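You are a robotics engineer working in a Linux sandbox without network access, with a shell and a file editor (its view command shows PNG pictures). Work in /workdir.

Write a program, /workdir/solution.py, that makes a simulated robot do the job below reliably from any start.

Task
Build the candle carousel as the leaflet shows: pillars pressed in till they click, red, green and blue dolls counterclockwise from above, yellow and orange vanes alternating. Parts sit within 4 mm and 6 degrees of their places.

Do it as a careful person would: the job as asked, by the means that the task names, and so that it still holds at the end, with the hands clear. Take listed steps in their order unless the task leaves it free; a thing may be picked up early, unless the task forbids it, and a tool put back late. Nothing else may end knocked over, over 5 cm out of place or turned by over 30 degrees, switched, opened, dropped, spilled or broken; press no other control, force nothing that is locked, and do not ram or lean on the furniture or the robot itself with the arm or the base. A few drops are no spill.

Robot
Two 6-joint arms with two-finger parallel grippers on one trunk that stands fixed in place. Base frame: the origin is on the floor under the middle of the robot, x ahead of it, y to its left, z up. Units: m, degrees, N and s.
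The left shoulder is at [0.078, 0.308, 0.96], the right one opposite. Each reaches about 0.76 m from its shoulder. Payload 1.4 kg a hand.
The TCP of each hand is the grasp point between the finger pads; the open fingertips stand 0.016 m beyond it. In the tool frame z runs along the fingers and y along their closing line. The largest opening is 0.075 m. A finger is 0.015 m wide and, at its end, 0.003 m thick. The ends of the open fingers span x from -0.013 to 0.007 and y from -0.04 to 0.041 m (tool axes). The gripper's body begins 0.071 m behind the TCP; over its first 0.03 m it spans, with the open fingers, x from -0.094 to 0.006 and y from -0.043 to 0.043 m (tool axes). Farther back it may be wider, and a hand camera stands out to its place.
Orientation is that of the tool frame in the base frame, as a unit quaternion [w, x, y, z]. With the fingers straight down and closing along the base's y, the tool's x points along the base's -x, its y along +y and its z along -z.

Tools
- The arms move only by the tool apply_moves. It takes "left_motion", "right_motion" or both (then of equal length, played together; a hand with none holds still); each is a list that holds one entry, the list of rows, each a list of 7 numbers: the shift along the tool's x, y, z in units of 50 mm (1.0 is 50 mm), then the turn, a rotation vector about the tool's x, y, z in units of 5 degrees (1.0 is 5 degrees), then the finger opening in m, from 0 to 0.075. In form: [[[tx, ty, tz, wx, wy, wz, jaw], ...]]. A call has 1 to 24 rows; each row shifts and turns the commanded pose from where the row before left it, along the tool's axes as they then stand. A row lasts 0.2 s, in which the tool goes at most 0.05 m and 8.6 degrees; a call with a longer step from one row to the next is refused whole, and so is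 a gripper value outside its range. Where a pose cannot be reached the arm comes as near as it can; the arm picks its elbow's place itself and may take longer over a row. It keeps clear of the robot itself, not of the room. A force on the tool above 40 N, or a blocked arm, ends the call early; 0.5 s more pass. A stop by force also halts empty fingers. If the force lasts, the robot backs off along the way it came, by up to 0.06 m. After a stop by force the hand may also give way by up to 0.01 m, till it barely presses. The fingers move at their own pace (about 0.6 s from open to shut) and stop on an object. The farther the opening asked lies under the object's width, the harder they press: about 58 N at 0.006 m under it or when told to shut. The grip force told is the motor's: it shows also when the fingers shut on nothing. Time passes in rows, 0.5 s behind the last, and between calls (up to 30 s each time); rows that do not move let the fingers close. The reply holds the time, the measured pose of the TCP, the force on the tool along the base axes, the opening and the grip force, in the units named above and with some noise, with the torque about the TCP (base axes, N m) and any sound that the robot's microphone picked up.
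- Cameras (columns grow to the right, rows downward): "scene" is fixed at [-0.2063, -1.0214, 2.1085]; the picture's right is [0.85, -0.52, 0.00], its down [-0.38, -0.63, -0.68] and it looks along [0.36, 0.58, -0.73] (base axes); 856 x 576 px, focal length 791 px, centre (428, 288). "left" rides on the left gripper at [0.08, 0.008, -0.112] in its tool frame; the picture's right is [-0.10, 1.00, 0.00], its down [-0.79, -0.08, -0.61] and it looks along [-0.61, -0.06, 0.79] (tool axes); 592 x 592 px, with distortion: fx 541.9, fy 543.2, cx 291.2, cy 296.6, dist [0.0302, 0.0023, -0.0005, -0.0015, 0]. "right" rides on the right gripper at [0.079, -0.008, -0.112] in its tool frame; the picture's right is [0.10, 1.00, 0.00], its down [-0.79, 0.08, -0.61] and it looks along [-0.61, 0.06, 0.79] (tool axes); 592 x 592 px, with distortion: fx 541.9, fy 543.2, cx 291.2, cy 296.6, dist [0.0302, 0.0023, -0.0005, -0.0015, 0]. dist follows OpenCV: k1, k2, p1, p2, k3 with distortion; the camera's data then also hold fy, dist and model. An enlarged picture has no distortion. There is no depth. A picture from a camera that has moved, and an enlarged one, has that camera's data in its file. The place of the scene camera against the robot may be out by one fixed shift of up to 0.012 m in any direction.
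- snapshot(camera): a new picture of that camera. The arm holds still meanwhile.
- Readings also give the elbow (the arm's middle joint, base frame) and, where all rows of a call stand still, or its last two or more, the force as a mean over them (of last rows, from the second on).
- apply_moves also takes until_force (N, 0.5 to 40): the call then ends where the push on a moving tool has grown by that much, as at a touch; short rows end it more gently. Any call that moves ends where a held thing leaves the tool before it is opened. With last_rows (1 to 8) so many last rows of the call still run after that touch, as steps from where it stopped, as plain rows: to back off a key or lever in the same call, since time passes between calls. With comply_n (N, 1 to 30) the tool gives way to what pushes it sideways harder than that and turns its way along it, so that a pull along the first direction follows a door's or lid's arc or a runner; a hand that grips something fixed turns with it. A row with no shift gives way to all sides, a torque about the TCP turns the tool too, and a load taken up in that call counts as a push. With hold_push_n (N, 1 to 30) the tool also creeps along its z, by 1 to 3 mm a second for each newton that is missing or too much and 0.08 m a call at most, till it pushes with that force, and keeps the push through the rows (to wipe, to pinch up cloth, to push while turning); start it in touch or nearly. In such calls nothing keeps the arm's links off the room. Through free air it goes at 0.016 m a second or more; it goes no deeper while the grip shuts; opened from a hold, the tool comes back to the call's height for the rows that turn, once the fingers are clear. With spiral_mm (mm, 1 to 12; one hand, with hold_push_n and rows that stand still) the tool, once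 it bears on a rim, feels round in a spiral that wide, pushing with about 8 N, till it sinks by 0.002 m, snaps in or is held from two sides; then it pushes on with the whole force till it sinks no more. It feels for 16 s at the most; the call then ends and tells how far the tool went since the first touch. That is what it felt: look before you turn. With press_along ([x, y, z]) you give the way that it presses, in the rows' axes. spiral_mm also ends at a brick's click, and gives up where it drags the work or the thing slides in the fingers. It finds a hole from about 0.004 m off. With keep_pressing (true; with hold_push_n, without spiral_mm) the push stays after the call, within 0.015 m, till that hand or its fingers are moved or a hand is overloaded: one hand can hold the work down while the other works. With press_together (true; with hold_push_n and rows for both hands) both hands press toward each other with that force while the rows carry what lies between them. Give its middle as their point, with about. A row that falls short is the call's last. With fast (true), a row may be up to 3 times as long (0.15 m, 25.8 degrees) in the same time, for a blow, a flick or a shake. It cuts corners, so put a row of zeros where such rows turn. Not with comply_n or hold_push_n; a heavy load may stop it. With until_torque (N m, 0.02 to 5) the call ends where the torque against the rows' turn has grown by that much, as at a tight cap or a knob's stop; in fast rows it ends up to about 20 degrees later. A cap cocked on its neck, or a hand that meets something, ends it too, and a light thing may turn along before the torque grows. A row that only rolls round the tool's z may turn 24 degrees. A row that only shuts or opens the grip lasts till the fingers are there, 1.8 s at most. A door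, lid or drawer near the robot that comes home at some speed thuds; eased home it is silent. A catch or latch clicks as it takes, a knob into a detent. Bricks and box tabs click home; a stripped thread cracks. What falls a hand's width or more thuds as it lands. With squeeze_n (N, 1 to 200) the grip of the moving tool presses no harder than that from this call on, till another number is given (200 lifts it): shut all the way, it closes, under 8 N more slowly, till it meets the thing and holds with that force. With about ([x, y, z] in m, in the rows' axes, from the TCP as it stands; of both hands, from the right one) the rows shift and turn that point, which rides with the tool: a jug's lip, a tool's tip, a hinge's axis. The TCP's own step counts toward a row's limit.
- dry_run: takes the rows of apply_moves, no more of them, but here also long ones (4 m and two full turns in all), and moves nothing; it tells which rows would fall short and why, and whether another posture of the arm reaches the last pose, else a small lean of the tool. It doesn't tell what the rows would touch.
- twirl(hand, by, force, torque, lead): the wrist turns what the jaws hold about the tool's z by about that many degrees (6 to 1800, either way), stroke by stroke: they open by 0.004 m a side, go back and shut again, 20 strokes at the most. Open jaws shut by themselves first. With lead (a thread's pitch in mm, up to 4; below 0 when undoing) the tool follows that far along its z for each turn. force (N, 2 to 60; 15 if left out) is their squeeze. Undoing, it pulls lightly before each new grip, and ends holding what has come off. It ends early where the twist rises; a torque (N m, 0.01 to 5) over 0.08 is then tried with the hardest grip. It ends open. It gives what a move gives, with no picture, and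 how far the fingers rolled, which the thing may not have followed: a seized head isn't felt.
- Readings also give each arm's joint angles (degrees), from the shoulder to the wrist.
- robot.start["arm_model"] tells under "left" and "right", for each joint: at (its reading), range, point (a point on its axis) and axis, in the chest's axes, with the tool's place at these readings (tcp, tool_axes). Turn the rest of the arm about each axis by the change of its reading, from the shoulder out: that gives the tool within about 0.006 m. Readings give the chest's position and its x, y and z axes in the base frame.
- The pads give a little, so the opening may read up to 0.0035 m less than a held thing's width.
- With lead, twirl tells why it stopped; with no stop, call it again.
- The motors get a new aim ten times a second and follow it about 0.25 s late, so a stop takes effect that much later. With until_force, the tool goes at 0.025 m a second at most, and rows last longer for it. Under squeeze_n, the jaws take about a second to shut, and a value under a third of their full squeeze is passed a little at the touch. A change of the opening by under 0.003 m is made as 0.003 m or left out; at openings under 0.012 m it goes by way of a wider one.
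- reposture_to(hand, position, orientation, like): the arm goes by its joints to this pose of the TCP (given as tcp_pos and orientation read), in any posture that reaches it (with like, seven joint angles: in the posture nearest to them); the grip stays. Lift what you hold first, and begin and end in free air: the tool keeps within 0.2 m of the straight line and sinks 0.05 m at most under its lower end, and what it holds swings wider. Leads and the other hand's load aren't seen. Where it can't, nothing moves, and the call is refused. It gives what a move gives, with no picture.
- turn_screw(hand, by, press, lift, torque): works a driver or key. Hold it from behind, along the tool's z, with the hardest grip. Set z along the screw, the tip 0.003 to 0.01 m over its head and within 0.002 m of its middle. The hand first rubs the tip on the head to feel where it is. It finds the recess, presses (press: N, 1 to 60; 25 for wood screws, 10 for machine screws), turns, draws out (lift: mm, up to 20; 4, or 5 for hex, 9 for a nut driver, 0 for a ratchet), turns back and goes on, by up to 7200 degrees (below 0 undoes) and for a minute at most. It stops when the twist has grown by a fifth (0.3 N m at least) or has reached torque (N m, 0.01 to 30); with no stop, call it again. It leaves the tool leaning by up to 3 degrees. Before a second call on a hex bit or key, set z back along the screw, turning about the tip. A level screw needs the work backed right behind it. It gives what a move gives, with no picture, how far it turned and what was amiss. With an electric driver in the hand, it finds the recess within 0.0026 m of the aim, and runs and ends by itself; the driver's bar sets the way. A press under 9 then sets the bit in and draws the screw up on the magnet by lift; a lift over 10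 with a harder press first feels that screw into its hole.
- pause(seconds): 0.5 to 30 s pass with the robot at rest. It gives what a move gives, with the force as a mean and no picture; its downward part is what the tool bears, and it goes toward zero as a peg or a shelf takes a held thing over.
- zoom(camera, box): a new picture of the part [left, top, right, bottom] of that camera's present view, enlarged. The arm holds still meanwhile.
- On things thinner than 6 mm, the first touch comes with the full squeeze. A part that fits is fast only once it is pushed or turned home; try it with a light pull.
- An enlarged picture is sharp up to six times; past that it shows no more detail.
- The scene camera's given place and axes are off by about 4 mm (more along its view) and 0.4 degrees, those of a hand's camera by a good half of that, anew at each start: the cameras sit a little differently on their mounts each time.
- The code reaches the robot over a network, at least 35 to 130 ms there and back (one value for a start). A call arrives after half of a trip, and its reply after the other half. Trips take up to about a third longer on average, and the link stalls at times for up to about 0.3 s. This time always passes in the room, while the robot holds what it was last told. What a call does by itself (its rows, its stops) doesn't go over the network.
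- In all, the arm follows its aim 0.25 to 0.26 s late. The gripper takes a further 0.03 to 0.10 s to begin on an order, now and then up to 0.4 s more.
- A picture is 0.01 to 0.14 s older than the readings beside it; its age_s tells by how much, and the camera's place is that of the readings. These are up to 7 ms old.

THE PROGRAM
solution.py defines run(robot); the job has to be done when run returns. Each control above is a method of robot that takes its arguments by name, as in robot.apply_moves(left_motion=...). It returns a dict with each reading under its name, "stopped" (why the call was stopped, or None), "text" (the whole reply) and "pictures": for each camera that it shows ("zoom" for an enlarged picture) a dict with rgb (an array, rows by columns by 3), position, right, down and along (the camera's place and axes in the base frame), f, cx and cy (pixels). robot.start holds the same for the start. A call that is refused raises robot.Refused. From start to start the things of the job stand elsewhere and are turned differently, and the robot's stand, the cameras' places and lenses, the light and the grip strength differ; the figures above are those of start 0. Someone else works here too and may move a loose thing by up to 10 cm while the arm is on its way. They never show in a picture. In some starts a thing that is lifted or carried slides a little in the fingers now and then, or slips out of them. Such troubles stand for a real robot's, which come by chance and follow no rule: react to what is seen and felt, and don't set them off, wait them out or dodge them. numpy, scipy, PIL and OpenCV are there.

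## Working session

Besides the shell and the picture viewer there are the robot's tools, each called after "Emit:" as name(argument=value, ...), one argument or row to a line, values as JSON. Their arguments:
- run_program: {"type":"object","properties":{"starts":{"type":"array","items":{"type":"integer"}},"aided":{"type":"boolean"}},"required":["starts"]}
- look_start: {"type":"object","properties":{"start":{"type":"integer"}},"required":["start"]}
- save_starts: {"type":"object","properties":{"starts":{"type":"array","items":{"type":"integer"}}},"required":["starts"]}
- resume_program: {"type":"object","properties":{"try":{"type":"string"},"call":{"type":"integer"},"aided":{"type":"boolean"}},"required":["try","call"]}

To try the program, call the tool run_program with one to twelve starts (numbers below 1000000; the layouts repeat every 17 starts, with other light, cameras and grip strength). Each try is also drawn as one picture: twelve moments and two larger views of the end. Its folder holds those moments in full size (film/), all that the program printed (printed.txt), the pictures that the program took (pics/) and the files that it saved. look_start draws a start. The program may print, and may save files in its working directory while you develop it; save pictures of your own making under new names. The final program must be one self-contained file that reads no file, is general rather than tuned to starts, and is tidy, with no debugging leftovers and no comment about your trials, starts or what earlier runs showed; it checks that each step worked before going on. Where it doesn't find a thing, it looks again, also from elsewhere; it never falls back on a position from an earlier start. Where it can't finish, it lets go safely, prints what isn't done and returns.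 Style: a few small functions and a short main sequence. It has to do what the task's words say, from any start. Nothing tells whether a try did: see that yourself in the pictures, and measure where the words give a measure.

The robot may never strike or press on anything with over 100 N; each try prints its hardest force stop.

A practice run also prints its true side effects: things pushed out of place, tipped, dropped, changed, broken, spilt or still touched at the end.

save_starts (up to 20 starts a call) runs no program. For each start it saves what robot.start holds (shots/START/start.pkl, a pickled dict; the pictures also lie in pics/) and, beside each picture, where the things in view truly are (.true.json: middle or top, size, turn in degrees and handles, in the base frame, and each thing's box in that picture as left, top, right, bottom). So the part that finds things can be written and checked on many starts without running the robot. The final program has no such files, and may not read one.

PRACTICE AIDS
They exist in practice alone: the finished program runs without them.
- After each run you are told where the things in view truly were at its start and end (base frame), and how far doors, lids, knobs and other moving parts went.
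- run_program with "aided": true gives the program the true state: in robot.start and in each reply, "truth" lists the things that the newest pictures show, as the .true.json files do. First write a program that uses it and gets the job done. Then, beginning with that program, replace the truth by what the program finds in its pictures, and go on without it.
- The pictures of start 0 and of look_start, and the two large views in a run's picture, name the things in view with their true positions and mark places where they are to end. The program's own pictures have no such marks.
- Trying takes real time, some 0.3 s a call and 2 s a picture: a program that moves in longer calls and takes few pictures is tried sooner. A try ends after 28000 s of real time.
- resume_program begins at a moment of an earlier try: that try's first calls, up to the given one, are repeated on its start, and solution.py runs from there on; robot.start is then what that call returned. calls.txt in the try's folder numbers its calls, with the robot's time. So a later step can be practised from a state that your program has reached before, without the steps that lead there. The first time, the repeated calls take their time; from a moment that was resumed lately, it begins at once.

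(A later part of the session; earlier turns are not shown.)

Emit:
run_program(
  starts=[13,1,20,44],
)

```text
start 13: the program ran to its end; ended at 172 s after 115 calls; force stops 1, the hardest at 40 N; side effects: none; picture: runs/010_start13/film.png
truly, at the start (base frame, m): carousel base middle [0.522, 0.037, 0.75], turned -92.0 degrees; doll turntable middle [0.406, 0.416, 0.834], turned -77.0 degrees; red carousel doll middle [0.507, 0.221, 0.773], turned -84.0 degrees; green carousel doll middle [0.526, 0.342, 0.773], turned -90.0 degrees; blue carousel doll middle [0.525, 0.27, 0.773], turned -88.0 degrees; carousel bridge middle [0.615, 0.285, 0.747], turned -57.0 degrees; rotor hub middle [0.574, 0.489, 0.762], turned -86.0 degrees; yellow vane middle [0.419, -0.173, 0.766], turned 7.0 degrees; orange vane middle [0.425, -0.223, 0.766], turned 7.0 degrees; yellow vane middle [0.444, -0.372, 0.766], turned 7.0 degrees; orange vane middle [0.431, -0.273, 0.766], turned 7.0 degrees; yellow vane middle [0.45, -0.421, 0.766], turned 7.0 degrees; orange vane middle [0.437, -0.322, 0.766], turned 7.0 degrees; tea light middle [0.512, -0.126, 0.748], turned -94.0 degrees; tea light middle [0.517, -0.2, 0.748], turned -58.0 degrees; tea light middle [0.611, -0.177, 0.748], turned -128.0 degrees
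truly, at the end (base frame, m): carousel base middle [0.522, 0.037, 0.75], turned -92.0 degrees; doll turntable middle [0.522, 0.037, 0.833], turned -99.0 degrees; red carousel doll middle [0.507, 0.221, 0.773], turned -84.0 degrees; green carousel doll middle [0.526, 0.342, 0.773], turned -90.0 degrees; blue carousel doll middle [0.525, 0.27, 0.773], turned -88.0 degrees; carousel bridge middle [0.615, 0.285, 0.747], turned -57.0 degrees; rotor hub middle [0.579, 0.49, 0.762], turned -87.0 degrees; yellow vane middle [0.436, -0.204, 0.766], turned 0.0 degrees; orange vane middle [0.435, -0.254, 0.766], turned 0.0 degrees; yellow vane middle [0.435, -0.403, 0.766], turned 0.0 degrees; orange vane middle [0.435, -0.303, 0.766], turned 0.0 degrees; yellow vane middle [0.434, -0.453, 0.766], turned 0.0 degrees; orange vane middle [0.435, -0.353, 0.766], turned 0.0 degrees; tea light middle [0.517, -0.2, 0.748], turned -58.0 degrees; tea light middle [0.611, -0.177, 0.748], turned -128.0 degrees; tea light middle [0.676, -0.383, 0.748], turned -74.0 degrees
xxxxxxxxxxxxxxxxxxxxxxxxxxxxxxxxxxxxxxxxxxxxxxxxxxxxxxxxxxxxxxxxxxxxxxxxxxxxxxxxxxxxxxxxxxxxxxxxxxxxxxxxxxxxxxxxxxxxxxxxxxxxxxxxxxxxxxxxxxxxxxxxxxxxxxxxxxxxxxxxxxxxxxxxxxxxxxxxxxxxxxxxxxxxxxxxxxxxxxxxxxxxxxxxxxxxxxxxxxxxxxxxxxxxxxxxxxxxxxxxxxxxxxxxxxxxxxxxxxxxxxxxxxxxxxxxxxxxxxxxxxxxxxxxxxxxxxxxxxxxxxxxxxxxxxxxxxxxxxxxxxxxxxxxxxxxxxxxxxxxxxxxxxxxxxxxxxxxxxxxxxxxxxxxxxxxxxxxxxxxxxxxxxxxxxxxxxxxxxxxxxxxxxxxxxxxxxxxxxxxxxxxxxxxxxxxxxxxxxxxxxxxxxxxxxxxxxxxxxxxxxxxxxxxxxxxxxxxxxxxxxxxxxxxxxxxxxxxxxxxxxxxxxxxxxxxxxxxxxxxxxxxxxxxxxxxxxxxxxxxxxxxxxxxxxxxxxxxxxxxxxxxxxxxxxxxxxxxxxxxxxxxxxxxxxxxxxxxxxxxxxxxxxxxxxxxxxxxxxxxxxxxxxxxxxxxxxxxxxxxxxxxxxxxxxxxxxxxxxxxxxxxxxxxxxxxxxxxxxxxxxxxxxxxxxxxxxxxxxxxxxxxxxxxxxxxxxxxxxxxxxxxxxxxxxxxxxxxxxxxxxxxxxxxxxxxxxxxxxxxxxxxxxxxxxxxxxxxxxxxxxxxxxxxxxxxxxxxxxxxxxxxxxxxxxxxxxxxxxxxxxxxxxxxxxxxxxxxxxxxxxxxxxxxxxxxxxxxxxxxxxxxxxxxxxxxxxxxxxxxxxxxxxxxxxxxxxxxxxxxxxxxxxxxxxxxxxxxxxxxxxxxxxxxxxxxxxxxxxxxxxxxxxxxxxxxxxxxxxxxxxxxxxxxxxxxxxxxxxxxxxxxxxxxxxxxxxxxxxxxxxxxxxxxxxxxxxxxxxxxxxxxxxxxxxxxxxxxxxxxxxxxxxxxxxxxxxxxxxxxxxxxxxxxxxxxxxxxxxxxxxxxxxxxxxxxxxxxxxxxxxxxxxxxxxxxxxxxxxxxxxxxxxxxxxxxxxxxxxxxxxxxxxxxxxxxxxxxxxxxxxxxxxxxxxxxxxxxxxxxxxxxxxxxxxxxxxxxxxxxxxxxxxxxxxxxxxxxxxxxxxxxxxxxxxxxxxxxxxxxxxxxxxxxxxxxxxxxxxxxxxxxxxxxxxxxxxxxxxxxxxxxxxxxxxxxxxxxxxxxxxxxxxxxxxxxxxxxxxxxxxxxxxx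xxxxxxxxxxxxxxxxxxxxxxxxxxxxxxxxxxxxxxxxxxxxxxxxxxxxxxxxxxxxxxxxxxxxxxxxxxxxxxxxxxxxxxxxxxxxxxxxxxxxxxxxxxxxxxxxxxxxxxxxxxxxxxxxxxxxxxxxxxxxxxxxxxxxxxxxxxxxxxxxxxxxxxxxxxxxxxxxxxxxxxxxxxxxxxxxxxxxxxxxxxxxxxxxxxxxxxxxxxxxxxxxxxxxxxxxxxxxxxxxxxxxxxxxxxxxxxxxxxxxxxxxxxxxxxxxxxxxxxxxxxxxxxxxxxxxxxxxxxxxxxxxxxxxxxxxxxxxxxxxxxxxxxxxxxxxxxxxxxxxxxxxxxxxxxxxxxxxxxxxxxxxxxxxxxxxxxxxxxxxxxxxxxxxxxxxxxxxxxxxxxxxxxxxxxxxxxxxxxxxxxxxxxxxxxxxxxxxxxxxxxxxxxxxxxxxxxxxxxxxxxxxxxxxxxxxxxxxxxxxxxxxxxxxxxxxxxxxxxxxxxxxxxxxxxxxxxxxxxxxxxxxxxxxxxxxxxxxxxxxxxxxxxxxxxxxxxxxxxxxxxxxxxxxxxxxxxxxxxxxxxxxxxxxxxxxxxxxxxxxxxxxxxxxxxxxxxxxxxxxxxxxxxxxxxxxxxxxxxxxxxxxxxxxxxxxxxxxxxxxxxxxxxxxxxxxxxxxxxxxxxxxxxxxxxxxxxxxxxxxxxxxxxxxxxxxxxxxxxxxxxxxxxxxxxxxxxxxxxxxxxxxxxxxxxxxxxxxxxxxxxxxxxxxxxxxxxxxxxxxxxxxxxxxxxxxxxxxxxxxxxxxxxxxxxxxxxxxxxxxxxxxxxxxxxxxxxxxxxxxxxxxxxxxxxxxxxxxxxxxxxxxxxxxxxxxxxxxxxxxxxxxxxxxxxxxxxxxxxxxxxxxxxxxxxxxxxxxxxxxxxxxxxxxxxxxxxxxxxxxxxxxxxxxxxxxxxxxxxxxxxxxxxxxxxxxxxxxxxxxxxxxxxxxxxxxxxxxxxxxxxxxxxxxxxxxxxxxxxxxxxxxxxxxxxxxxxxxxxxxxxxxxxxxxxxxxxxxxxxxxxxxxxxxxxxxxxxxxxxxxxxxxxxxxxxxxxxxxxxxxxxxxxxxxxxxxxxxxxxxxxxxxxxxxxxxxxxxxxxxxxxxxxxxxxxxxxxxxxxxxxxxxxxxxxxx

start 1: the program ran to its end; ended at 212 s after 108 calls; force stops 0; side effects: none; picture: runs/010_start1/film.png
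truly, at the start (base frame, m): carousel base middle [0.545, 0.051, 0.75], turned -91.0 degrees; doll turntable middle [0.4, 0.423, 0.834], turned -81.0 degrees; red carousel doll middle [0.638, 0.234, 0.773], turned -112.0 degrees; green carousel doll middle [0.505, 0.323, 0.773], turned -110.0 degrees; blue carousel doll middle [0.499, 0.227, 0.773], turned -74.0 degrees; carousel bridge middle [0.57, 0.286, 0.747], turned -84.0 degrees; rotor hub middle [0.545, 0.449, 0.762], turned -129.0 degrees; yellow vane middle [0.421, -0.143, 0.766], turned 3.0 degrees; orange vane middle [0.424, -0.193, 0.766], turned 3.0 degrees; yellow vane middle [0.433, -0.343, 0.766], turned 3.0 degrees; orange vane middle [0.427, -0.243, 0.766], turned 3.0 degrees; yellow vane middle [0.436, -0.393, 0.766], turned 3.0 degrees; orange vane middle [0.43, -0.293, 0.766], turned 3.0 degrees; tea light middle [0.614, -0.109, 0.748], turned -77.0 degrees; tea light middle [0.507, -0.117, 0.748], turned -93.0 degrees; tea light middle [0.552, -0.243, 0.748], turned -89.0 degrees
truly, at the end (base frame, m): carousel base middle [0.544, 0.051, 0.75], turned -91.0 degrees; doll turntable middle [0.4, 0.423, 0.834], turned -81.0 degrees; red carousel doll middle [0.638, 0.234, 0.773], turned -112.0 degrees; green carousel doll middle [0.505, 0.323, 0.773], turned -110.0 degrees; blue carousel doll middle [0.499, 0.227, 0.773], turned -74.0 degrees; carousel bridge middle [0.57, 0.286, 0.747], turned -84.0 degrees; rotor hub middle [0.545, 0.449, 0.762], turned -129.0 degrees; yellow vane middle [0.421, -0.143, 0.766], turned 3.0 degrees; orange vane middle [0.424, -0.193, 0.766], turned 3.0 degrees; yellow vane middle [0.433, -0.343, 0.766], turned 3.0 degrees; orange vane middle [0.427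, -0.243, 0.766], turned 3.0 degrees; yellow vane middle [0.436, -0.393, 0.766], turned 3.0 degrees; orange vane middle [0.43, -0.293, 0.766], turned 3.0 degrees; tea light middle [0.614, -0.109, 0.748], turned -77.0 degrees; tea light middle [0.507, -0.117, 0.748], turned -93.0 degrees; tea light middle [0.552, -0.243, 0.748], turned -89.0 degrees
xxxxxxxxxxxxxxxxxxxxxxxxxxxxxxxxxxxxxxxxxxxxxxxxxxxxxxxxxxxxxxxxxxxxxxxxxxxxxxxxxxxxxxxxxxxxxxxxxxxxxxxxxxxxxxxxxxxxxxxxxxxxxxxxxxxxxxxxxxxxxxxxxxxxxxxxxxxxxxxxxxxxxxxxxxxxxxxxxxxxxxxxxxxxxxxxxxxxxxxxxxxxxxxxxxxxxxxxxxxxxxxxxxxxxxxxxxxxxxxxxxxxxxxxxxxxxxxxxxxxxxxxxxxxxxxxxxxxxxxxxxxxxxxxxxxxxxxxxxxxxxxxxxxxxxxxxxxxxxxxxxxxxxxxxxxxxxxxxxxxxxxxxxxxxxxxxxxxxxxxxxxxxxxxxxxxxxxxxxxxxxxxxxxxxxxxxxxxxxxxxxxxxxxxxxxxxxxxxxxxxxxxxxxxxxxxxxxxxxxxxxxxxxxxxxxxxxxxxxxxxxxxxxxxxxxxxxxxxxxxxxxxxxxxxxxxxxxxxxxxxxxxxxxxxxxxxxxxxxxxxxxxxxxxxxxxxxxxxxxxxxxxxxxxxxxxxxxxxxxxxxxxxxxxxxxxxxxxxxxxxxxxxxxxxxxxxxxxxxxxxxxxxxxxxxxxxxxxxxxxxxxxxxxxxxxxxxxxxxxxxxxxxxxxxxxxxxxxxxxxxxxxxxxxxxxxxxxxxxxxxxxxxxxxxxxxxxxxxxxxxxxxxxxxxxxxxxxxxxxxxxxxxxxxxxxxxxxxxxxxxxxxxxxxxxxxxxxxxxxxxxxxxxxxxxxxxxxxxxxxxxxxxxxxxxxxxxxxxxxxxxxxxxxxxxxxxxxxxxxxxxxxxxxxxxxxxxxxxxxxxxxxxxxxxxxxxxxxxxxxxxxxxxxxxxxxxxxxxxxxxxxxxxxxxxxxxxxxxxxxxxxxxxxxxxxxxxxxxxxxxxxxxxxxxxxxxxxxxxxxxxxxxxxxxxxxxxxxxxxxxxxxxxxxxxxxxxxxxxxxxxxxxxxxxxxxxxxxxxxxxxxxxxxxxxxxxxxxxxxxxxxxxxxxxxxxxxxxxxxxxxxxxxxxxxxxxxxxxxxxxxxxxxxxxxxxxxxxxxxxxxxxxxxxxxxxxxxxxxxxxxxxxxxxxxxxxxxxxxxxxxxxxxxxxxxxxxxxxxxxxxxxxxxxxxxxxxxxxxxxxxxxxxxxxxxxxxxxxxxxxxxxxxxxxxxxxxxxxxxxxxxxxxxxxxxxxxxxxxxxxxxxxxxxxxxxxxxxxxxxxxxxxxxxxxxxxxxxxxxxxxxxxxxxxxxxxxxxxxxxxxxxxxxxxxxxxxxxxxxxxxxxxxxxxxxxxxxxxxxxxxxxxxxxxxxxxxxxxxxxxxxxxxxxxxxxxxxxxxxxxxxxxxxxxxxxxxxxxxxxxxxxxxxxxxxxxxxxxxxxxxxxxxxxxxxxxxxxxxxxxxxxxxxxxxxxxxxxxxxxxxxxxxxxxxxxxxxxxxxxxxxxxxxxxxxxxxxxxxxxxxxxxxxxxxxxxxxxxxxxxxxxxxxxxxxxxxxxxxxxxxxxxxxxxxxxxxxxxxxxxxxxxxxxxxxxxxxxxxxxxxxxxxxxxxxxxxxxxxxxxxxxxxxxxxxxxxxxxxxxxxxxxxxxxxxxxxxxxxxxxxxxxxxxxxxxxxxxxxxxxxxxxxxxxxxxxxxxxxxxxxxxxxxxxxxxxxxxxxxxxxxxxxxxxxxxxxxxxxxxxxxxxxxxxxxxxxxxxxxxxxxxxxxxxxxxxxxxxxxxxxxxxxxxxxxxxxxxxxxxxxxxxxxxxxxxxxxxxxxxxxxxxxxxxxxxxxxxxxxxxxxxxxxxxxxxxxxxxxxxxxxxxxxxxxxxxxxxxxxxxxxxxxxxxxxxxxxxxxxxxxxxxxxxxxxxxxxxxxxxxxxxxxxxxxxxxxxxxxxxxxxxxxxxxxxxxxxxxxxxxxxxxxxxxxxxxxxxxxxxxxxxxxxxxxxxxxxxxxxxxxxxxxxxxxxxxxxxxxxxxxxxxxxxxxxxxxxxxxxxxxxxxxxxxxxxxxxxxxxxxxxxxxxxxxxxxxxxxxxxxxxxxxxxx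xxxxxxxxxxxxxxxxxxxxxxxxxxxxxxxxxxxxxxxxxxxxxxxxxxxxxxxxxxxxxxxxxxxxxxxxxxxxxxxxxxxxxxxxxxxxxxxxxxxxxxxxxxxxxxxxxxxxxxxxxxxxxxxxxxxxxxxxxxxxxxxxxxxxxxxxxxxxxxxxxxxxxxxxxxxxxxxxxxxxxxxxxxxxxxxxxxxxxxxxxxxxxxxxxxxxxxxxxxxxxxxxxxxxxxxxxxxxxxxxxxxxxxxxxxxxxxxxxxxxxxxxxxxxxxxxxxxxxxxxxxxxxxxxxxxxxxxxxxxxxxxxxxxxxxxxxxxxxxxxxxxxxxxxxxxxxxxxxxxxxxxxxxxxxxxxxxxxxxxxxxxxxxxxxxxxxxxxxxxxxxxxxxxxxxxxxxxxxxxxxxxxxxxxxxxxxxxxxxxxxxxxxxxxxxxxxxxxxxxxxxxxxxxxxx

start 20: the program ran to its end; ended at 215 s after 106 calls; force stops 0; side effects: none; picture: runs/010_start20/film.png
truly, at the start (base frame, m): carousel base middle [0.549, 0.037, 0.75], turned -91.0 degrees; doll turntable middle [0.386, 0.371, 0.834], turned -73.0 degrees; red carousel doll middle [0.578, 0.243, 0.773], turned -115.0 degrees; green carousel doll middle [0.558, 0.356, 0.773], turned -87.0 degrees; blue carousel doll middle [0.529, 0.254, 0.773], turned -86.0 degrees; carousel bridge middle [0.656, 0.288, 0.747], turned -93.0 degrees; rotor hub middle [0.568, 0.456, 0.762], turned -89.0 degrees; yellow vane middle [0.436, -0.163, 0.766], turned -2.0 degrees; orange vane middle [0.435, -0.213, 0.766], turned -2.0 degrees; yellow vane middle [0.43, -0.363, 0.766], turned -2.0 degrees; orange vane middle [0.433, -0.263, 0.766], turned -2.0 degrees; yellow vane middle [0.429, -0.413, 0.766], turned -2.0 degrees; orange vane middle [0.432, -0.313, 0.766], turned -2.0 degrees; tea light middle [0.574, -0.142, 0.748], turned -80.0 degrees; tea light middle [0.644, -0.204, 0.748], turned -110.0 degrees; tea light middle [0.537, -0.253, 0.748], turned -59.0 degrees
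truly, at the end (base frame, m): carousel base middle [0.548, 0.037, 0.75], turned -91.0 degrees; doll turntable middle [0.386, 0.371, 0.834], turned -73.0 degrees; red carousel doll middle [0.578, 0.243, 0.773], turned -115.0 degrees; green carousel doll middle [0.558, 0.356, 0.773], turned -87.0 degrees; blue carousel doll middle [0.529, 0.254, 0.773], turned -86.0 degrees; carousel bridge middle [0.656, 0.288, 0.747], turned -93.0 degrees; rotor hub middle [0.568, 0.456, 0.762], turned -89.0 degrees; yellow vane middle [0.436, -0.163, 0.766], turned -2.0 degrees; orange vane middle [0.435, -0.213, 0.766], turned -2.0 degrees; yellow vane middle [0.43, -0.363, 0.766], turned -2.0 degrees; orange vane middle [0.433, -0.263, 0.766], turned -2.0 degrees; yellow vane middle [0.429, -0.413, 0.766], turned -2.0 degrees; orange vane middle [0.432, -0.313, 0.766], turned -2.0 degrees; tea light middle [0.574, -0.142, 0.748], turned -80.0 degrees; tea light middle [0.644, -0.204, 0.748], turned -110.0 degrees; tea light middle [0.537, -0.253, 0.748], turned -59.0 degrees
xxxxxxxxxxxxxxxxxxxxxxxxxxxxxxxxxxxxxxxxxxxxxxxxxxxxxxxxxxxxxxxxxxxxxxxxxxxxxxxxxxxxxxxxxxxxxxxxxxxxxxxxxxxxxxxxxxxxxxxxxxxxxxxxxxxxxxxxxxxxxxxxxxxxxxxxxxxxxxxxxxxxxxxxxxxxxxxxxxxxxxxxxxxxxxxxxxxxxxxxxxxxxxxxxxxxxxxxxxxxxxxxxxxxxxxxxxxxxxxxxxxxxxxxxxxxxxxxxxxxxxxxxxxxxxxxxxxxxxxxxxxxxxxxxxxxxxxxxxxxxxxxxxxxxxxxxxxxxxxxxxxxxxxxxxxxxxxxxxxxxxxxxxxxxxxxxxxxxxxxxxxxxxxxxxxxxxxxxxxxxxxxxxxxxxxxxxxxxxxxxxxxxxxxxxxxxxxxxxxxxxxxxxxxxxxxxxxxxxxxxxxxxxxxxxxxxxxxxxxxxxxxxxxxxxxxxxxxxxxxxxxxxxxxxxxxxxxxxxxxxxxxxxxxxxxxxxxxxxxxxxxxxxxxxxxxxxxxxxxxxxxxxxxxxxxxxxxxxxxxxxxxxxxxxxxxxxxxxxxxxxxxxxxxxxxxxxxxxxxxxxxxxxxxxxxxxxxxxxxxxxxxxxxxxxxxxxxxxxxxxxxxxxxxxxxxxxxxxxxxxxxxxxxxxxxxxxxxxxxxxxxxxxxxxxxxxxxxxxxxxxxxxxxxxxxxxxxxxxxxxxxxxxxxxxxxxxxxxxxxxxxxxxxxxxxxxxxxxxxxxxxxxxxxxxxxxxxxxxxxxxxxxxxxxxxxxxxxxxxxxxxxxxxxxxxxxxxxxxxxxxxxxxxxxxxxxxxxxxxxxxxxxxxxxxxxxxxxxxxxxxxxxxxxxxxxxxxxxxxxxxxxxxxxxxxxxxxxxxxxxxxxxxxxxxxxxxxxxxxxxxxxxxxxxxxxxxxxxxxxxxxxxxxxxxxxxxxxxxxxxxxxxxxxxxxxxxxxxxxxxxxxxxxxxxxxxxxxxxxxxxxxxxxxxxxxxxxxxxxxxxxxxxxxxxxxxxxxxxxxxxxxxxxxxxxxxxxxxxxxxxxxxxxxxxxxxxxxxxxxxxxxxxxxxxxxxxxxxxxxxxxxxxxxxxxxxxxxxxxxxxxxxxxxxxxxxxxxxxxxxxxxxxxxxxxxxxxxxxxxxxxxxxxxxxxxxxxxxxxxxxxxxxxxxxxxxxxxxxxxxxxxxxxxxxxxxxxxxxxxxxxxxxxxxxxxxxxxxxxxxxxxxxxxxxxxxxxxxxxxxxxxxxxxxxxxxxxxxxxxxxxxxxxxxxxxxxxxxxxxxxxxxxxxxxxxxxxxx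xxxxxxxxxxxxxxxxxxxxxxxxxxxxxxxxxxxxxxxxxxxxxxxxxxxxxxxxxxxxxxxxxxxxxxxxxxxxxxxxxxxxxxxxxxxxxxxxxxxxxxxxxxxxxxxxxxxxxxxxxxxxxxxxxxxxxxxxxxxxxxxxxxxxxxxxxxxxxxxxxxxxxxxxxxxxxxxxxxxxxxxxxxxxxxxxxxxxxxxxxxxxxxxxxxxxxxxxxxxxxxxxxxxxxxxxxxxxxxxxxxxxxxxxxxxxxxxxxxxxxxxxxxxxxxxxxxxxxxxxxxxxxxxxxxxxxxxxxxxxxxxxxxxxxxxxxxxxxxxxxxxxxxxxxxxxxxxxxxxxxxxxxxxxxxxxxxxxxxxxxxxxxxxxxxxxxxxxxxxxxxxxxxxxxxxxxxxxxxxxxxxxxxxxxxxxxxxxxxxxxxxxxxxxxxxxxxxxxxxxxxxxxxxxxxxxxxxxxxxxxxxxxxxxxxxxxxxxxxxxxxxxxxxxxxxxxxxxxxxxxxxxxxxxxxxxxxxxxxxxxxxxxxxxxxxxxxxxxxxxxxxxxxxxxxxxxxxxxxxxxxxxxxxxxxxxxxxxxxxxxxxxxxxxxxxxxxxxxxxxxxxxxxxxxxxxxxxxxxxxxxxxxxxxxxxxxxxxxxxxxxxxxxxxxxxxxxxxxxxxxxxxxxxxxxxxxxxxxxxxxxxxxxxxxxxxxxxxxxxxxxxxxxxxxxxxxxxxxxxxxxxxxxxxxxxxxxxxxxxxxxxxxxxxxxxxxxxxxxxxxxxxxxxxxxxxxxxxxxxxxxxxxxxxxxxxxxxxxxxxxxxxxxxxxxxxxxxxxxxxxxxxxxxxxxxxxxxxxxxxxxxxxxxxxxxxxxxxxxxxxxxxxxxxxxxxxxxxxxxxxxxxxxxxxxxxxxxxxxxxxxxxxxxxxxxxxxxxxxxxxxxxxxxxxxxxxxxxxxxxxxxxxxxxxxxxxxxxxxxxxxxxxxxxxxxxxxxxxxxxxxxxxxxxxxxxxxxxxxxxxxxxxxxxxxxxxxxxxxxxxxxxxxxxxxxxxxxxxxxxxxxxxxxxxxxxxxxxxxxxxxxxxxxxxxxxxxxxxxxxxxxxxxxxxxxxxxxxxxxxxxxxxxxxxxxxxxxxxxxxxxxxxxxxxxxxxxxxxxxxxxxxxxxxxxxxxxxxxxxxxxxxxxxxxxxxxxxxxxxxxx

start 44: the program ran to its end; ended at 220 s after 110 calls; force stops 0; side effects: none; picture: runs/010_start44/film.png
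truly, at the start (base frame, m): carousel base middle [0.57, 0.03, 0.75], turned -90.0 degrees; doll turntable middle [0.419, 0.36, 0.834], turned -100.0 degrees; red carousel doll middle [0.49, 0.2, 0.773], turned -81.0 degrees; green carousel doll middle [0.521, 0.332, 0.773], turned -88.0 degrees; blue carousel doll middle [0.527, 0.278, 0.773], turned -59.0 degrees; carousel bridge middle [0.589, 0.301, 0.747], turned -81.0 degrees; rotor hub middle [0.651, 0.452, 0.762], turned -79.0 degrees; yellow vane middle [0.425, -0.129, 0.766], turned 0.0 degrees; orange vane middle [0.425, -0.179, 0.766], turned 0.0 degrees; yellow vane middle [0.424, -0.329, 0.766], turned 0.0 degrees; orange vane middle [0.425, -0.229, 0.766], turned 0.0 degrees; yellow vane middle [0.424, -0.379, 0.766], turned 0.0 degrees; orange vane middle [0.424, -0.279, 0.766], turned 0.0 degrees; tea light middle [0.61, -0.13, 0.748], turned -117.0 degrees; tea light middle [0.653, -0.199, 0.748], turned -72.0 degrees; tea light middle [0.615, -0.276, 0.748], turned -120.0 degrees
truly, at the end (base frame, m): carousel base middle [0.57, 0.03, 0.75], turned -90.0 degrees; doll turntable middle [0.419, 0.36, 0.834], turned -100.0 degrees; red carousel doll middle [0.49, 0.2, 0.773], turned -81.0 degrees; green carousel doll middle [0.521, 0.332, 0.773], turned -88.0 degrees; blue carousel doll middle [0.527, 0.278, 0.773], turned -59.0 degrees; carousel bridge middle [0.589, 0.301, 0.747], turned -81.0 degrees; rotor hub middle [0.651, 0.452, 0.762], turned -79.0 degrees; yellow vane middle [0.425, -0.129, 0.766], turned 0.0 degrees; orange vane middle [0.425, -0.179, 0.766], turned 0.0 degrees; yellow vane middle [0.424, -0.329, 0.766], turned 0.0 degrees; orange vane middle [0.425, -0.229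, 0.766], turned 0.0 degrees; yellow vane middle [0.424, -0.379, 0.766], turned 0.0 degrees; orange vane middle [0.424, -0.279, 0.766], turned 0.0 degrees; tea light middle [0.61, -0.13, 0.748], turned -117.0 degrees; tea light middle [0.653, -0.199, 0.748], turned -72.0 degrees; tea light middle [0.615, -0.276, 0.748], turned -120.0 degrees
xxxxxxxxxxxxxxxxxxxxxxxxxxxxxxxxxxxxxxxxxxxxxxxxxxxxxxxxxxxxxxxxxxxxxxxxxxxxxxxxxxxxxxxxxxxxxxxxxxxxxxxxxxxxxxxxxxxxxxxxxxxxxxxxxxxxxxxxxxxxxxxxxxxxxxxxxxxxxxxxxxxxxxxxxxxxxxxxxxxxxxxxxxxxxxxxxxxxxxxxxxxxxxxxxxxxxxxxxxxxxxxxxxxxxxxxxxxxxxxxxxxxxxxxxxxxxxxxxxxxxxxxxxxxxxxxxxxxxxxxxxxxxxxxxxxxxxxxxxxxxxxxxxxxxxxxxxxxxxxxxxxxxxxxxxxxxxxxxxxxxxxxxxxxxxxxxxxxxxxxxxxxxxxxxxxxxxxxxxxxxxxxxxxxxxxxxxxxxxxxxxxxxxxxxxxxxxxxxxxxxxxxxxxxxxxxxxxxxxxxxxxxxxxxxxxxxxxxxxxxxxxxxxxxxxxxxxxxxxxxxxxxxxxxxxxxxxxxxxxxxxxxxxxxxxxxxxxxxxxxxxxxxxxxxxxxxxxxxxxxxxxxxxxxxxxxxxxxxxxxxxxxxxxxxxxxxxxxxxxxxxxxxxxxxxxxxxxxxxxxxxxxxxxxxxxxxxxxxxxxxxxxxxxxxxxxxxxxxxxxxxxxxxxxxxxxxxxxxxxxxxxxxxxxxxxxxxxxxxxxxxxxxxxxxxxxxxxxxxxxxxxxxxxxxxxxxxxxxxxxxxxxxxxxxxxxxxxxxxxxxxxxxxxxxxxxxxxxxxxxxxxxxxxxxxxxxxxxxxxxxxxxxxxxxxxxxxxxxxxxxxxxxxxxxxxxxxxxxxxxxxxxxxxxxxxxxxxxxxxxxxxxxxxxxxxxxxxxxxxxxxxxxxxxxxxxxxxxxxxxxxxxxxxxxxxxxxxxxxxxxxxxxxxxxxxxxxxxxxxxxxxxxxxxxxxxxxxxxxxxxxxxxxxxxxxxxxxxxxxxxxxxxxxxxxxxxxxxxxxxxxxxxxxxxxxxxxxxxxxxxxxxxxxxxxxxxxxxxxxxxxxxxxxxxxxxxxxxxxxxxxxxxxxxxxxxxxxxxxxxxxxxxxxxxxxxxxxxxxxxxxxxxxxxxxxxxxxxxxxxxxxxxxxxxxxxxxxxxxxxxxxxxxxxxxxxxxxxxxxxxxxxxxxxxxxxxxxxxxxxxxxxxxxxxxxxxxxxxxxxxxxxxxxxxxxxxxxxxxxxxxxxxxxxxxxxxxxxxxxxxxxxxxxxxxxxxxxxxxxxxxxxxxxxxxxxxxxxxxxxxxxxxxxxxxxxxxxxxxxxxxxxxxxxxxxxxxxxxxxxxxxxxxxxxxxxxxxxxxxxxxxxxxxxxxxxxxxxxxxxxxxxxxxxxxxxxxxxxxxxxxxxxxxxxxxxxxxxxxxxxxxxxxxxxxxxxxxxxxxxxxxxxxxxxxxxxxxxxxxxxxxxxxxxxxxxxxxxxxxxxxxxxxxxxxxxxxxxxxxxxxxxxxxxxxxxxxxxxxxxxxxxxxxxxxxxxxxxxxxxxxxxxxxxxxxxxxxxxxxxxxxxxxxxxxxxxxxxxxxxxxxxxxxxxxxxxxxxxxxxxxxxxxxxxxxxxxxxxxxxxxxxxxxxxxxxxxxxxxxxxxxxxxxxxxxxxxxxxxxxxxxxxxxxxxxxxxxxxxxxxxxxxxxxxxxxxxxxxxxxxxxxxxxxxxxxxxxxxxxxxxxxxxxxxxxxxxxxxxxxxxxxxxxxxxxxxxxxxxxxxxxxxxxxxxxxxxxxxxxxxxxxxxxxxxxxxxxxxxxxxxxxxxxxxxxxxxxxxxxxxxxxxxxxxxxxxxxxxxxxxxxxxxxxxxxxxxxxxxxxxxxxxxxxxxxxxxxxxxxxxxxxxxxxxxxxxxxxxxxxxxxxxxxxxxxxxxxxxxxxxxxxxxxxxxxxxxxxxxxxxxxxxxxxxxxxxxxxxxxxxxxxxxxxxxxxxxxxxxxxxxxxxxxxxxxxxxxxxxxxxxxxxxxxxxxxxxxxxxxxxxxxxxxxxxxxxxxxxxxxxxxxxxxxxxxxxxxxxxxxxxxxxxxxxxxxxxxxxxxxxxxxxxxxxxxxxxxx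xxxxxxxxxxxxxxxxxxxxxxxxxxxxxxxxxxxxxxxxxxxxxxxxxxxxxxxxxxxxxxxxxxxxxxxxxxxxxxxxxxxxxxxxxxxxxxxxxxxxxxxxxxxxxxxxxxxxxxxxxxxxxxxxxxxxxxxxxxxxxxxxxxxxxxxxxxxxxxxxxxxxxxxxxxxxxxxxxxxxxxxxxxxxxxxxxxxxxxxxxxxxxxxxxxxxxxxxxxxxxxxxxxxxxxxxxxxxxxxxxxxxxxxxxxxxxxxxxxxxxxxxxxxxxxxxxxxxxxxxxxxxxxxxxxxxxxxxxxxxxxxxxxxxxxxxxxxxxxxxxxxxxxxxxxxxxxxxxxxxxxxxxxxxxxxxxxxxxxxxxxxxxxxxxxxxxxxxxxxxxxxxxxxxxxxxxxxxxxxxxxxxxxxxxxxxxxxxxxxxxxxxxxxxxxxxxxxxxxxxxxx
```

```bash
cd /workdir; ls; ls dev runs; cat dev/kin.py; cat dev/base0.py
```

```text
dev
pics
runs
shots
solution.py
start0
dev:
__pycache__
base0.py
kin.py
meas.py
t1.py
t2.py
t3.py
t4.py
view.py

runs:
002_start1
003_start16
004_start16
005_start13
006_start13
007_start13
008_start13
009_start0
009_start1
009_start10
009_start11
009_start12
009_start14
009_start15
009_start3
010_start1
010_start13
010_start20
010_start44
import numpy as np, pickle
from scipy.spatial.transform import Rotation as Rot
import cv2
J=[0,1,3,4,5,6]
def rot(v): return cv2.Rodrigues(np.asarray(v,float))[0]
def rotvec(R): return Rot.from_matrix(R).as_rotvec()
def frame(R=np.eye(3),p=(0,0,0)):
    T=np.eye(4);T[:3,:3]=R;T[:3,3]=p;return T
def inv(T): return frame(T[:3,:3].T,-T[:3,:3].T@T[:3,3])
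def pose(r,h):
    q=r[h+'_orientation']; return frame(Rot.from_quat([q[1],q[2],q[3],q[0]]).as_matrix(),r[h+'_tcp_pos'])
def tool(p,az,tilt):
    return frame(rot([0,0,np.radians(az)])@rot([0,-np.radians(tilt),0])@np.diag([-1.,1,-1]),p)
class Chain:
    def __init__(s,start,h):
        m=start['arm_model'][h]; c=np.array(start['chest position'])
        s.at=np.radians(m['at'])[J]; s.lim=np.radians(m['range'])[J]
        s.pt=np.array(m['point'])[J]+c; s.ax=np.array(m['axis'])[J]; s.ax/=np.linalg.norm(s.ax,axis=1)[:,None]
        U,_,V=np.linalg.svd(np.array(m['tool_axes']).T); s.T0=frame(U@V,np.array(m['tcp'])+c)
    def fk(s,q,full=False):
        R=np.eye(3);t=np.zeros(3);P=[];A=[]
        for i in range(6):
            P.append(R@s.pt[i]+t);A.append(R@s.ax[i])
            R=R@rot(s.ax[i]*(q[i]-s.at[i])); t=P[-1]-R@s.pt[i]
        T=frame(R,t)@s.T0
        if not full: return T
        P=np.array(P);A=np.array(A)
        return T,np.vstack([np.cross(A,T[:3,3]-P).T,A.T]),P
    def ik(s,T,q=None,n=40):
        q=(s.at if q is None else q).copy()
        for _ in range(n):
            F,Jm,_=s.fk(q,True); e=np.r_[T[:3,3]-F[:3,3],rotvec(T[:3,:3]@F[:3,:3].T)]
            if np.abs(e).max()<1e-6: break
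            d=np.linalg.solve(Jm.T@Jm+1e-6*np.eye(6),Jm.T@e); d*=min(1,.4/np.abs(d).max())
            q=np.clip(q+d,s.lim[:,0],s.lim[:,1])
        return q,np.abs(e).max()<1e-4
from kin import *
import time
LOG=[]
class Arm:
    def __init__(s,robot,h):
        s.robot=robot;s.h=h;s.ch=Chain(robot.start,h);s.r=robot.start
        s.cmd=pose(robot.start,h);s.jaw=.075;s.q=s.ch.at.copy();s.qc=s.q.copy()
    def rows(s,path):
        out=[];A=s.cmd
        for B in path:
            D=inv(A)@B; out.append([*map(float,D[:3,3]/.05),*map(float,np.degrees(rotvec(D[:3,:3]))/5),s.jaw]);A=B
        return out
    def send(s,path,**k):
        for i in range(0,len(path),24):
            p=path[i:i+24]
            r=s.robot.apply_moves(**{s.h+'_motion':[s.rows(p)]},**k); s.cmd=p[-1].copy(); s.r=r
            s.qc,_=s.ch.ik(s.cmd,s.qc); s.q=np.radians(r[s.h+'_joint angles'])[J]
            LOG.append(('move',s.h,[a.copy() for a in p],{a:b for a,b in r.items() if a!='pictures'}))
            if r['stopped']:
                print('STOP',r['stopped']); s.cmd=pose(r,s.h); s.qc=s.q.copy(); break
        return r
    def line(s,B,step=.04,A=None):
        A=s.cmd if A is None else A
        w=rotvec(A[:3,:3].T@B[:3,:3]);d=B[:3,3]-A[:3,3]
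        n=int(max(1,np.ceil(np.linalg.norm(d)/step),np.ceil(np.degrees(np.linalg.norm(w))/(step*200))))
        return [frame(A[:3,:3]@rot(w*i/n),A[:3,3]+d*i/n) for i in range(1,n+1)]
    def go(s,B,step=.04,**k):
        p=s.line(B,step);q=s.qc
        for T in p:
            q,ok=s.ch.ik(T,q)
            if not ok: print('UNREACH',T[:3,3]);return
        return s.send(p,**k)
    def snap(s,tag=''):
        p=s.robot.snapshot(camera=s.h)['pictures'][s.h]; LOG.append(('pic',s.h,tag,p,s.r)); return p
def proj(p,X):
    d=np.array(X)-p['position']
    return np.array([p['cx']+p['f']*d@p['right']/(d@p['along']),p['cy']+p['f']*d@p['down']/(d@p['along'])])
def scenezoom(robot,X,w,tag=''):
    p=robot.start['pictures']['scene'];u=proj(p,X);w=w*p['f']/np.linalg.norm(np.array(X)-p['position'])
    z=robot.zoom(camera='scene',box=[int(max(0,u[0]-1.48*w)),int(max(0,u[1]-w)),int(min(856,u[0]+1.48*w)),int(min(576,u[1]+w))])['pictures']['zoom'];LOG.append(('pic','scene',tag,z,None));return z
def dump(): pickle.dump(LOG,open('log.pkl','wb'))
class Servo(Arm):
    def __init__(s,robot,h,dq):
        super().__init__(robot,h); s.dq=np.radians(dq)
        s.fr=np.radians([[-.35,-2.2,-1.1,-1.2,-.85,-.65],[.35,1.0,.9,1.2,.85,.65]]); s.goal=s.true();s.learn=False;s.mid=0
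    def true(s): return s.ch.fk(s.q+s.dq)
    def play(s,qs,**k):
        path=[];A=s.cmd
        for q in qs:
            B=s.ch.fk(q);path+=s.line(B,.042,A);A=B
        q0=s.q.copy();r=s.send(path,**k)
        if s.learn and len(qs)>1:
            d=np.sign(qs[-1]-s.mid);mv=(s.q-q0)*s.dir>np.radians(.7)
            for j in np.flatnonzero(mv):
                i=int(s.dir[j]>0);s.fr[i,j]+=.6*(s.qc[j]-s.q[j]-s.fr[i,j])
        return r
    def to(s,T,step=.03,n=2,**k):
        qs=[];q=s.q.copy();d=np.zeros(6)
        for P in s.line(T,step,s.true()):
            q2,ok=s.ch.ik(P,q+s.dq);q2=q2-s.dq
            if not ok: print('UNREACH',P[:3,3]);return
            d=np.where(abs(q2-q)>.001,np.sign(q2-q),d);q=q2
            qs.append(q+np.where(d>0,s.fr[1],np.where(d<0,s.fr[0],s.fr.mean(0))))
        s.dir=d;s.learn=not k.pop('contact',False);s.play(qs+[qs[-1]]*3,**k);s.goal=T;s.learn=False
        for i in range(n):
            e=q-s.q;tol=np.radians([.2,.3,.3,.4,.4,.5]);bad=abs(e)>tol
            if not bad.any():break
            load=s.qc-s.q;f=np.where(e>0,s.fr[1],s.fr[0])
            f=np.where((load*e>0)&(abs(load)>.5*abs(f)),load,f)
            s.play([np.where(bad,q+f,s.q+s.fr.mean(0))]*2)
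        print(s.h,'err',np.round((s.true()[:3,3]-T[:3,3])*1000,1),np.degrees(s.q-q).round(1),'gap',s.r[s.h+'_finger_gap'],s.r[s.h+'_grip_force'],[l for l in s.r['text'].split('\n') if 'sound' in l or 'short' in l])
    def grip(s,j,**k):
        s.jaw=j;s.send([s.cmd],**k)
    def zoom(s,box,tag=''):
        p=s.robot.zoom(camera=s.h,box=box)['pictures']['zoom']; LOG.append(('pic',s.h,tag,p,s.r)); return p
```

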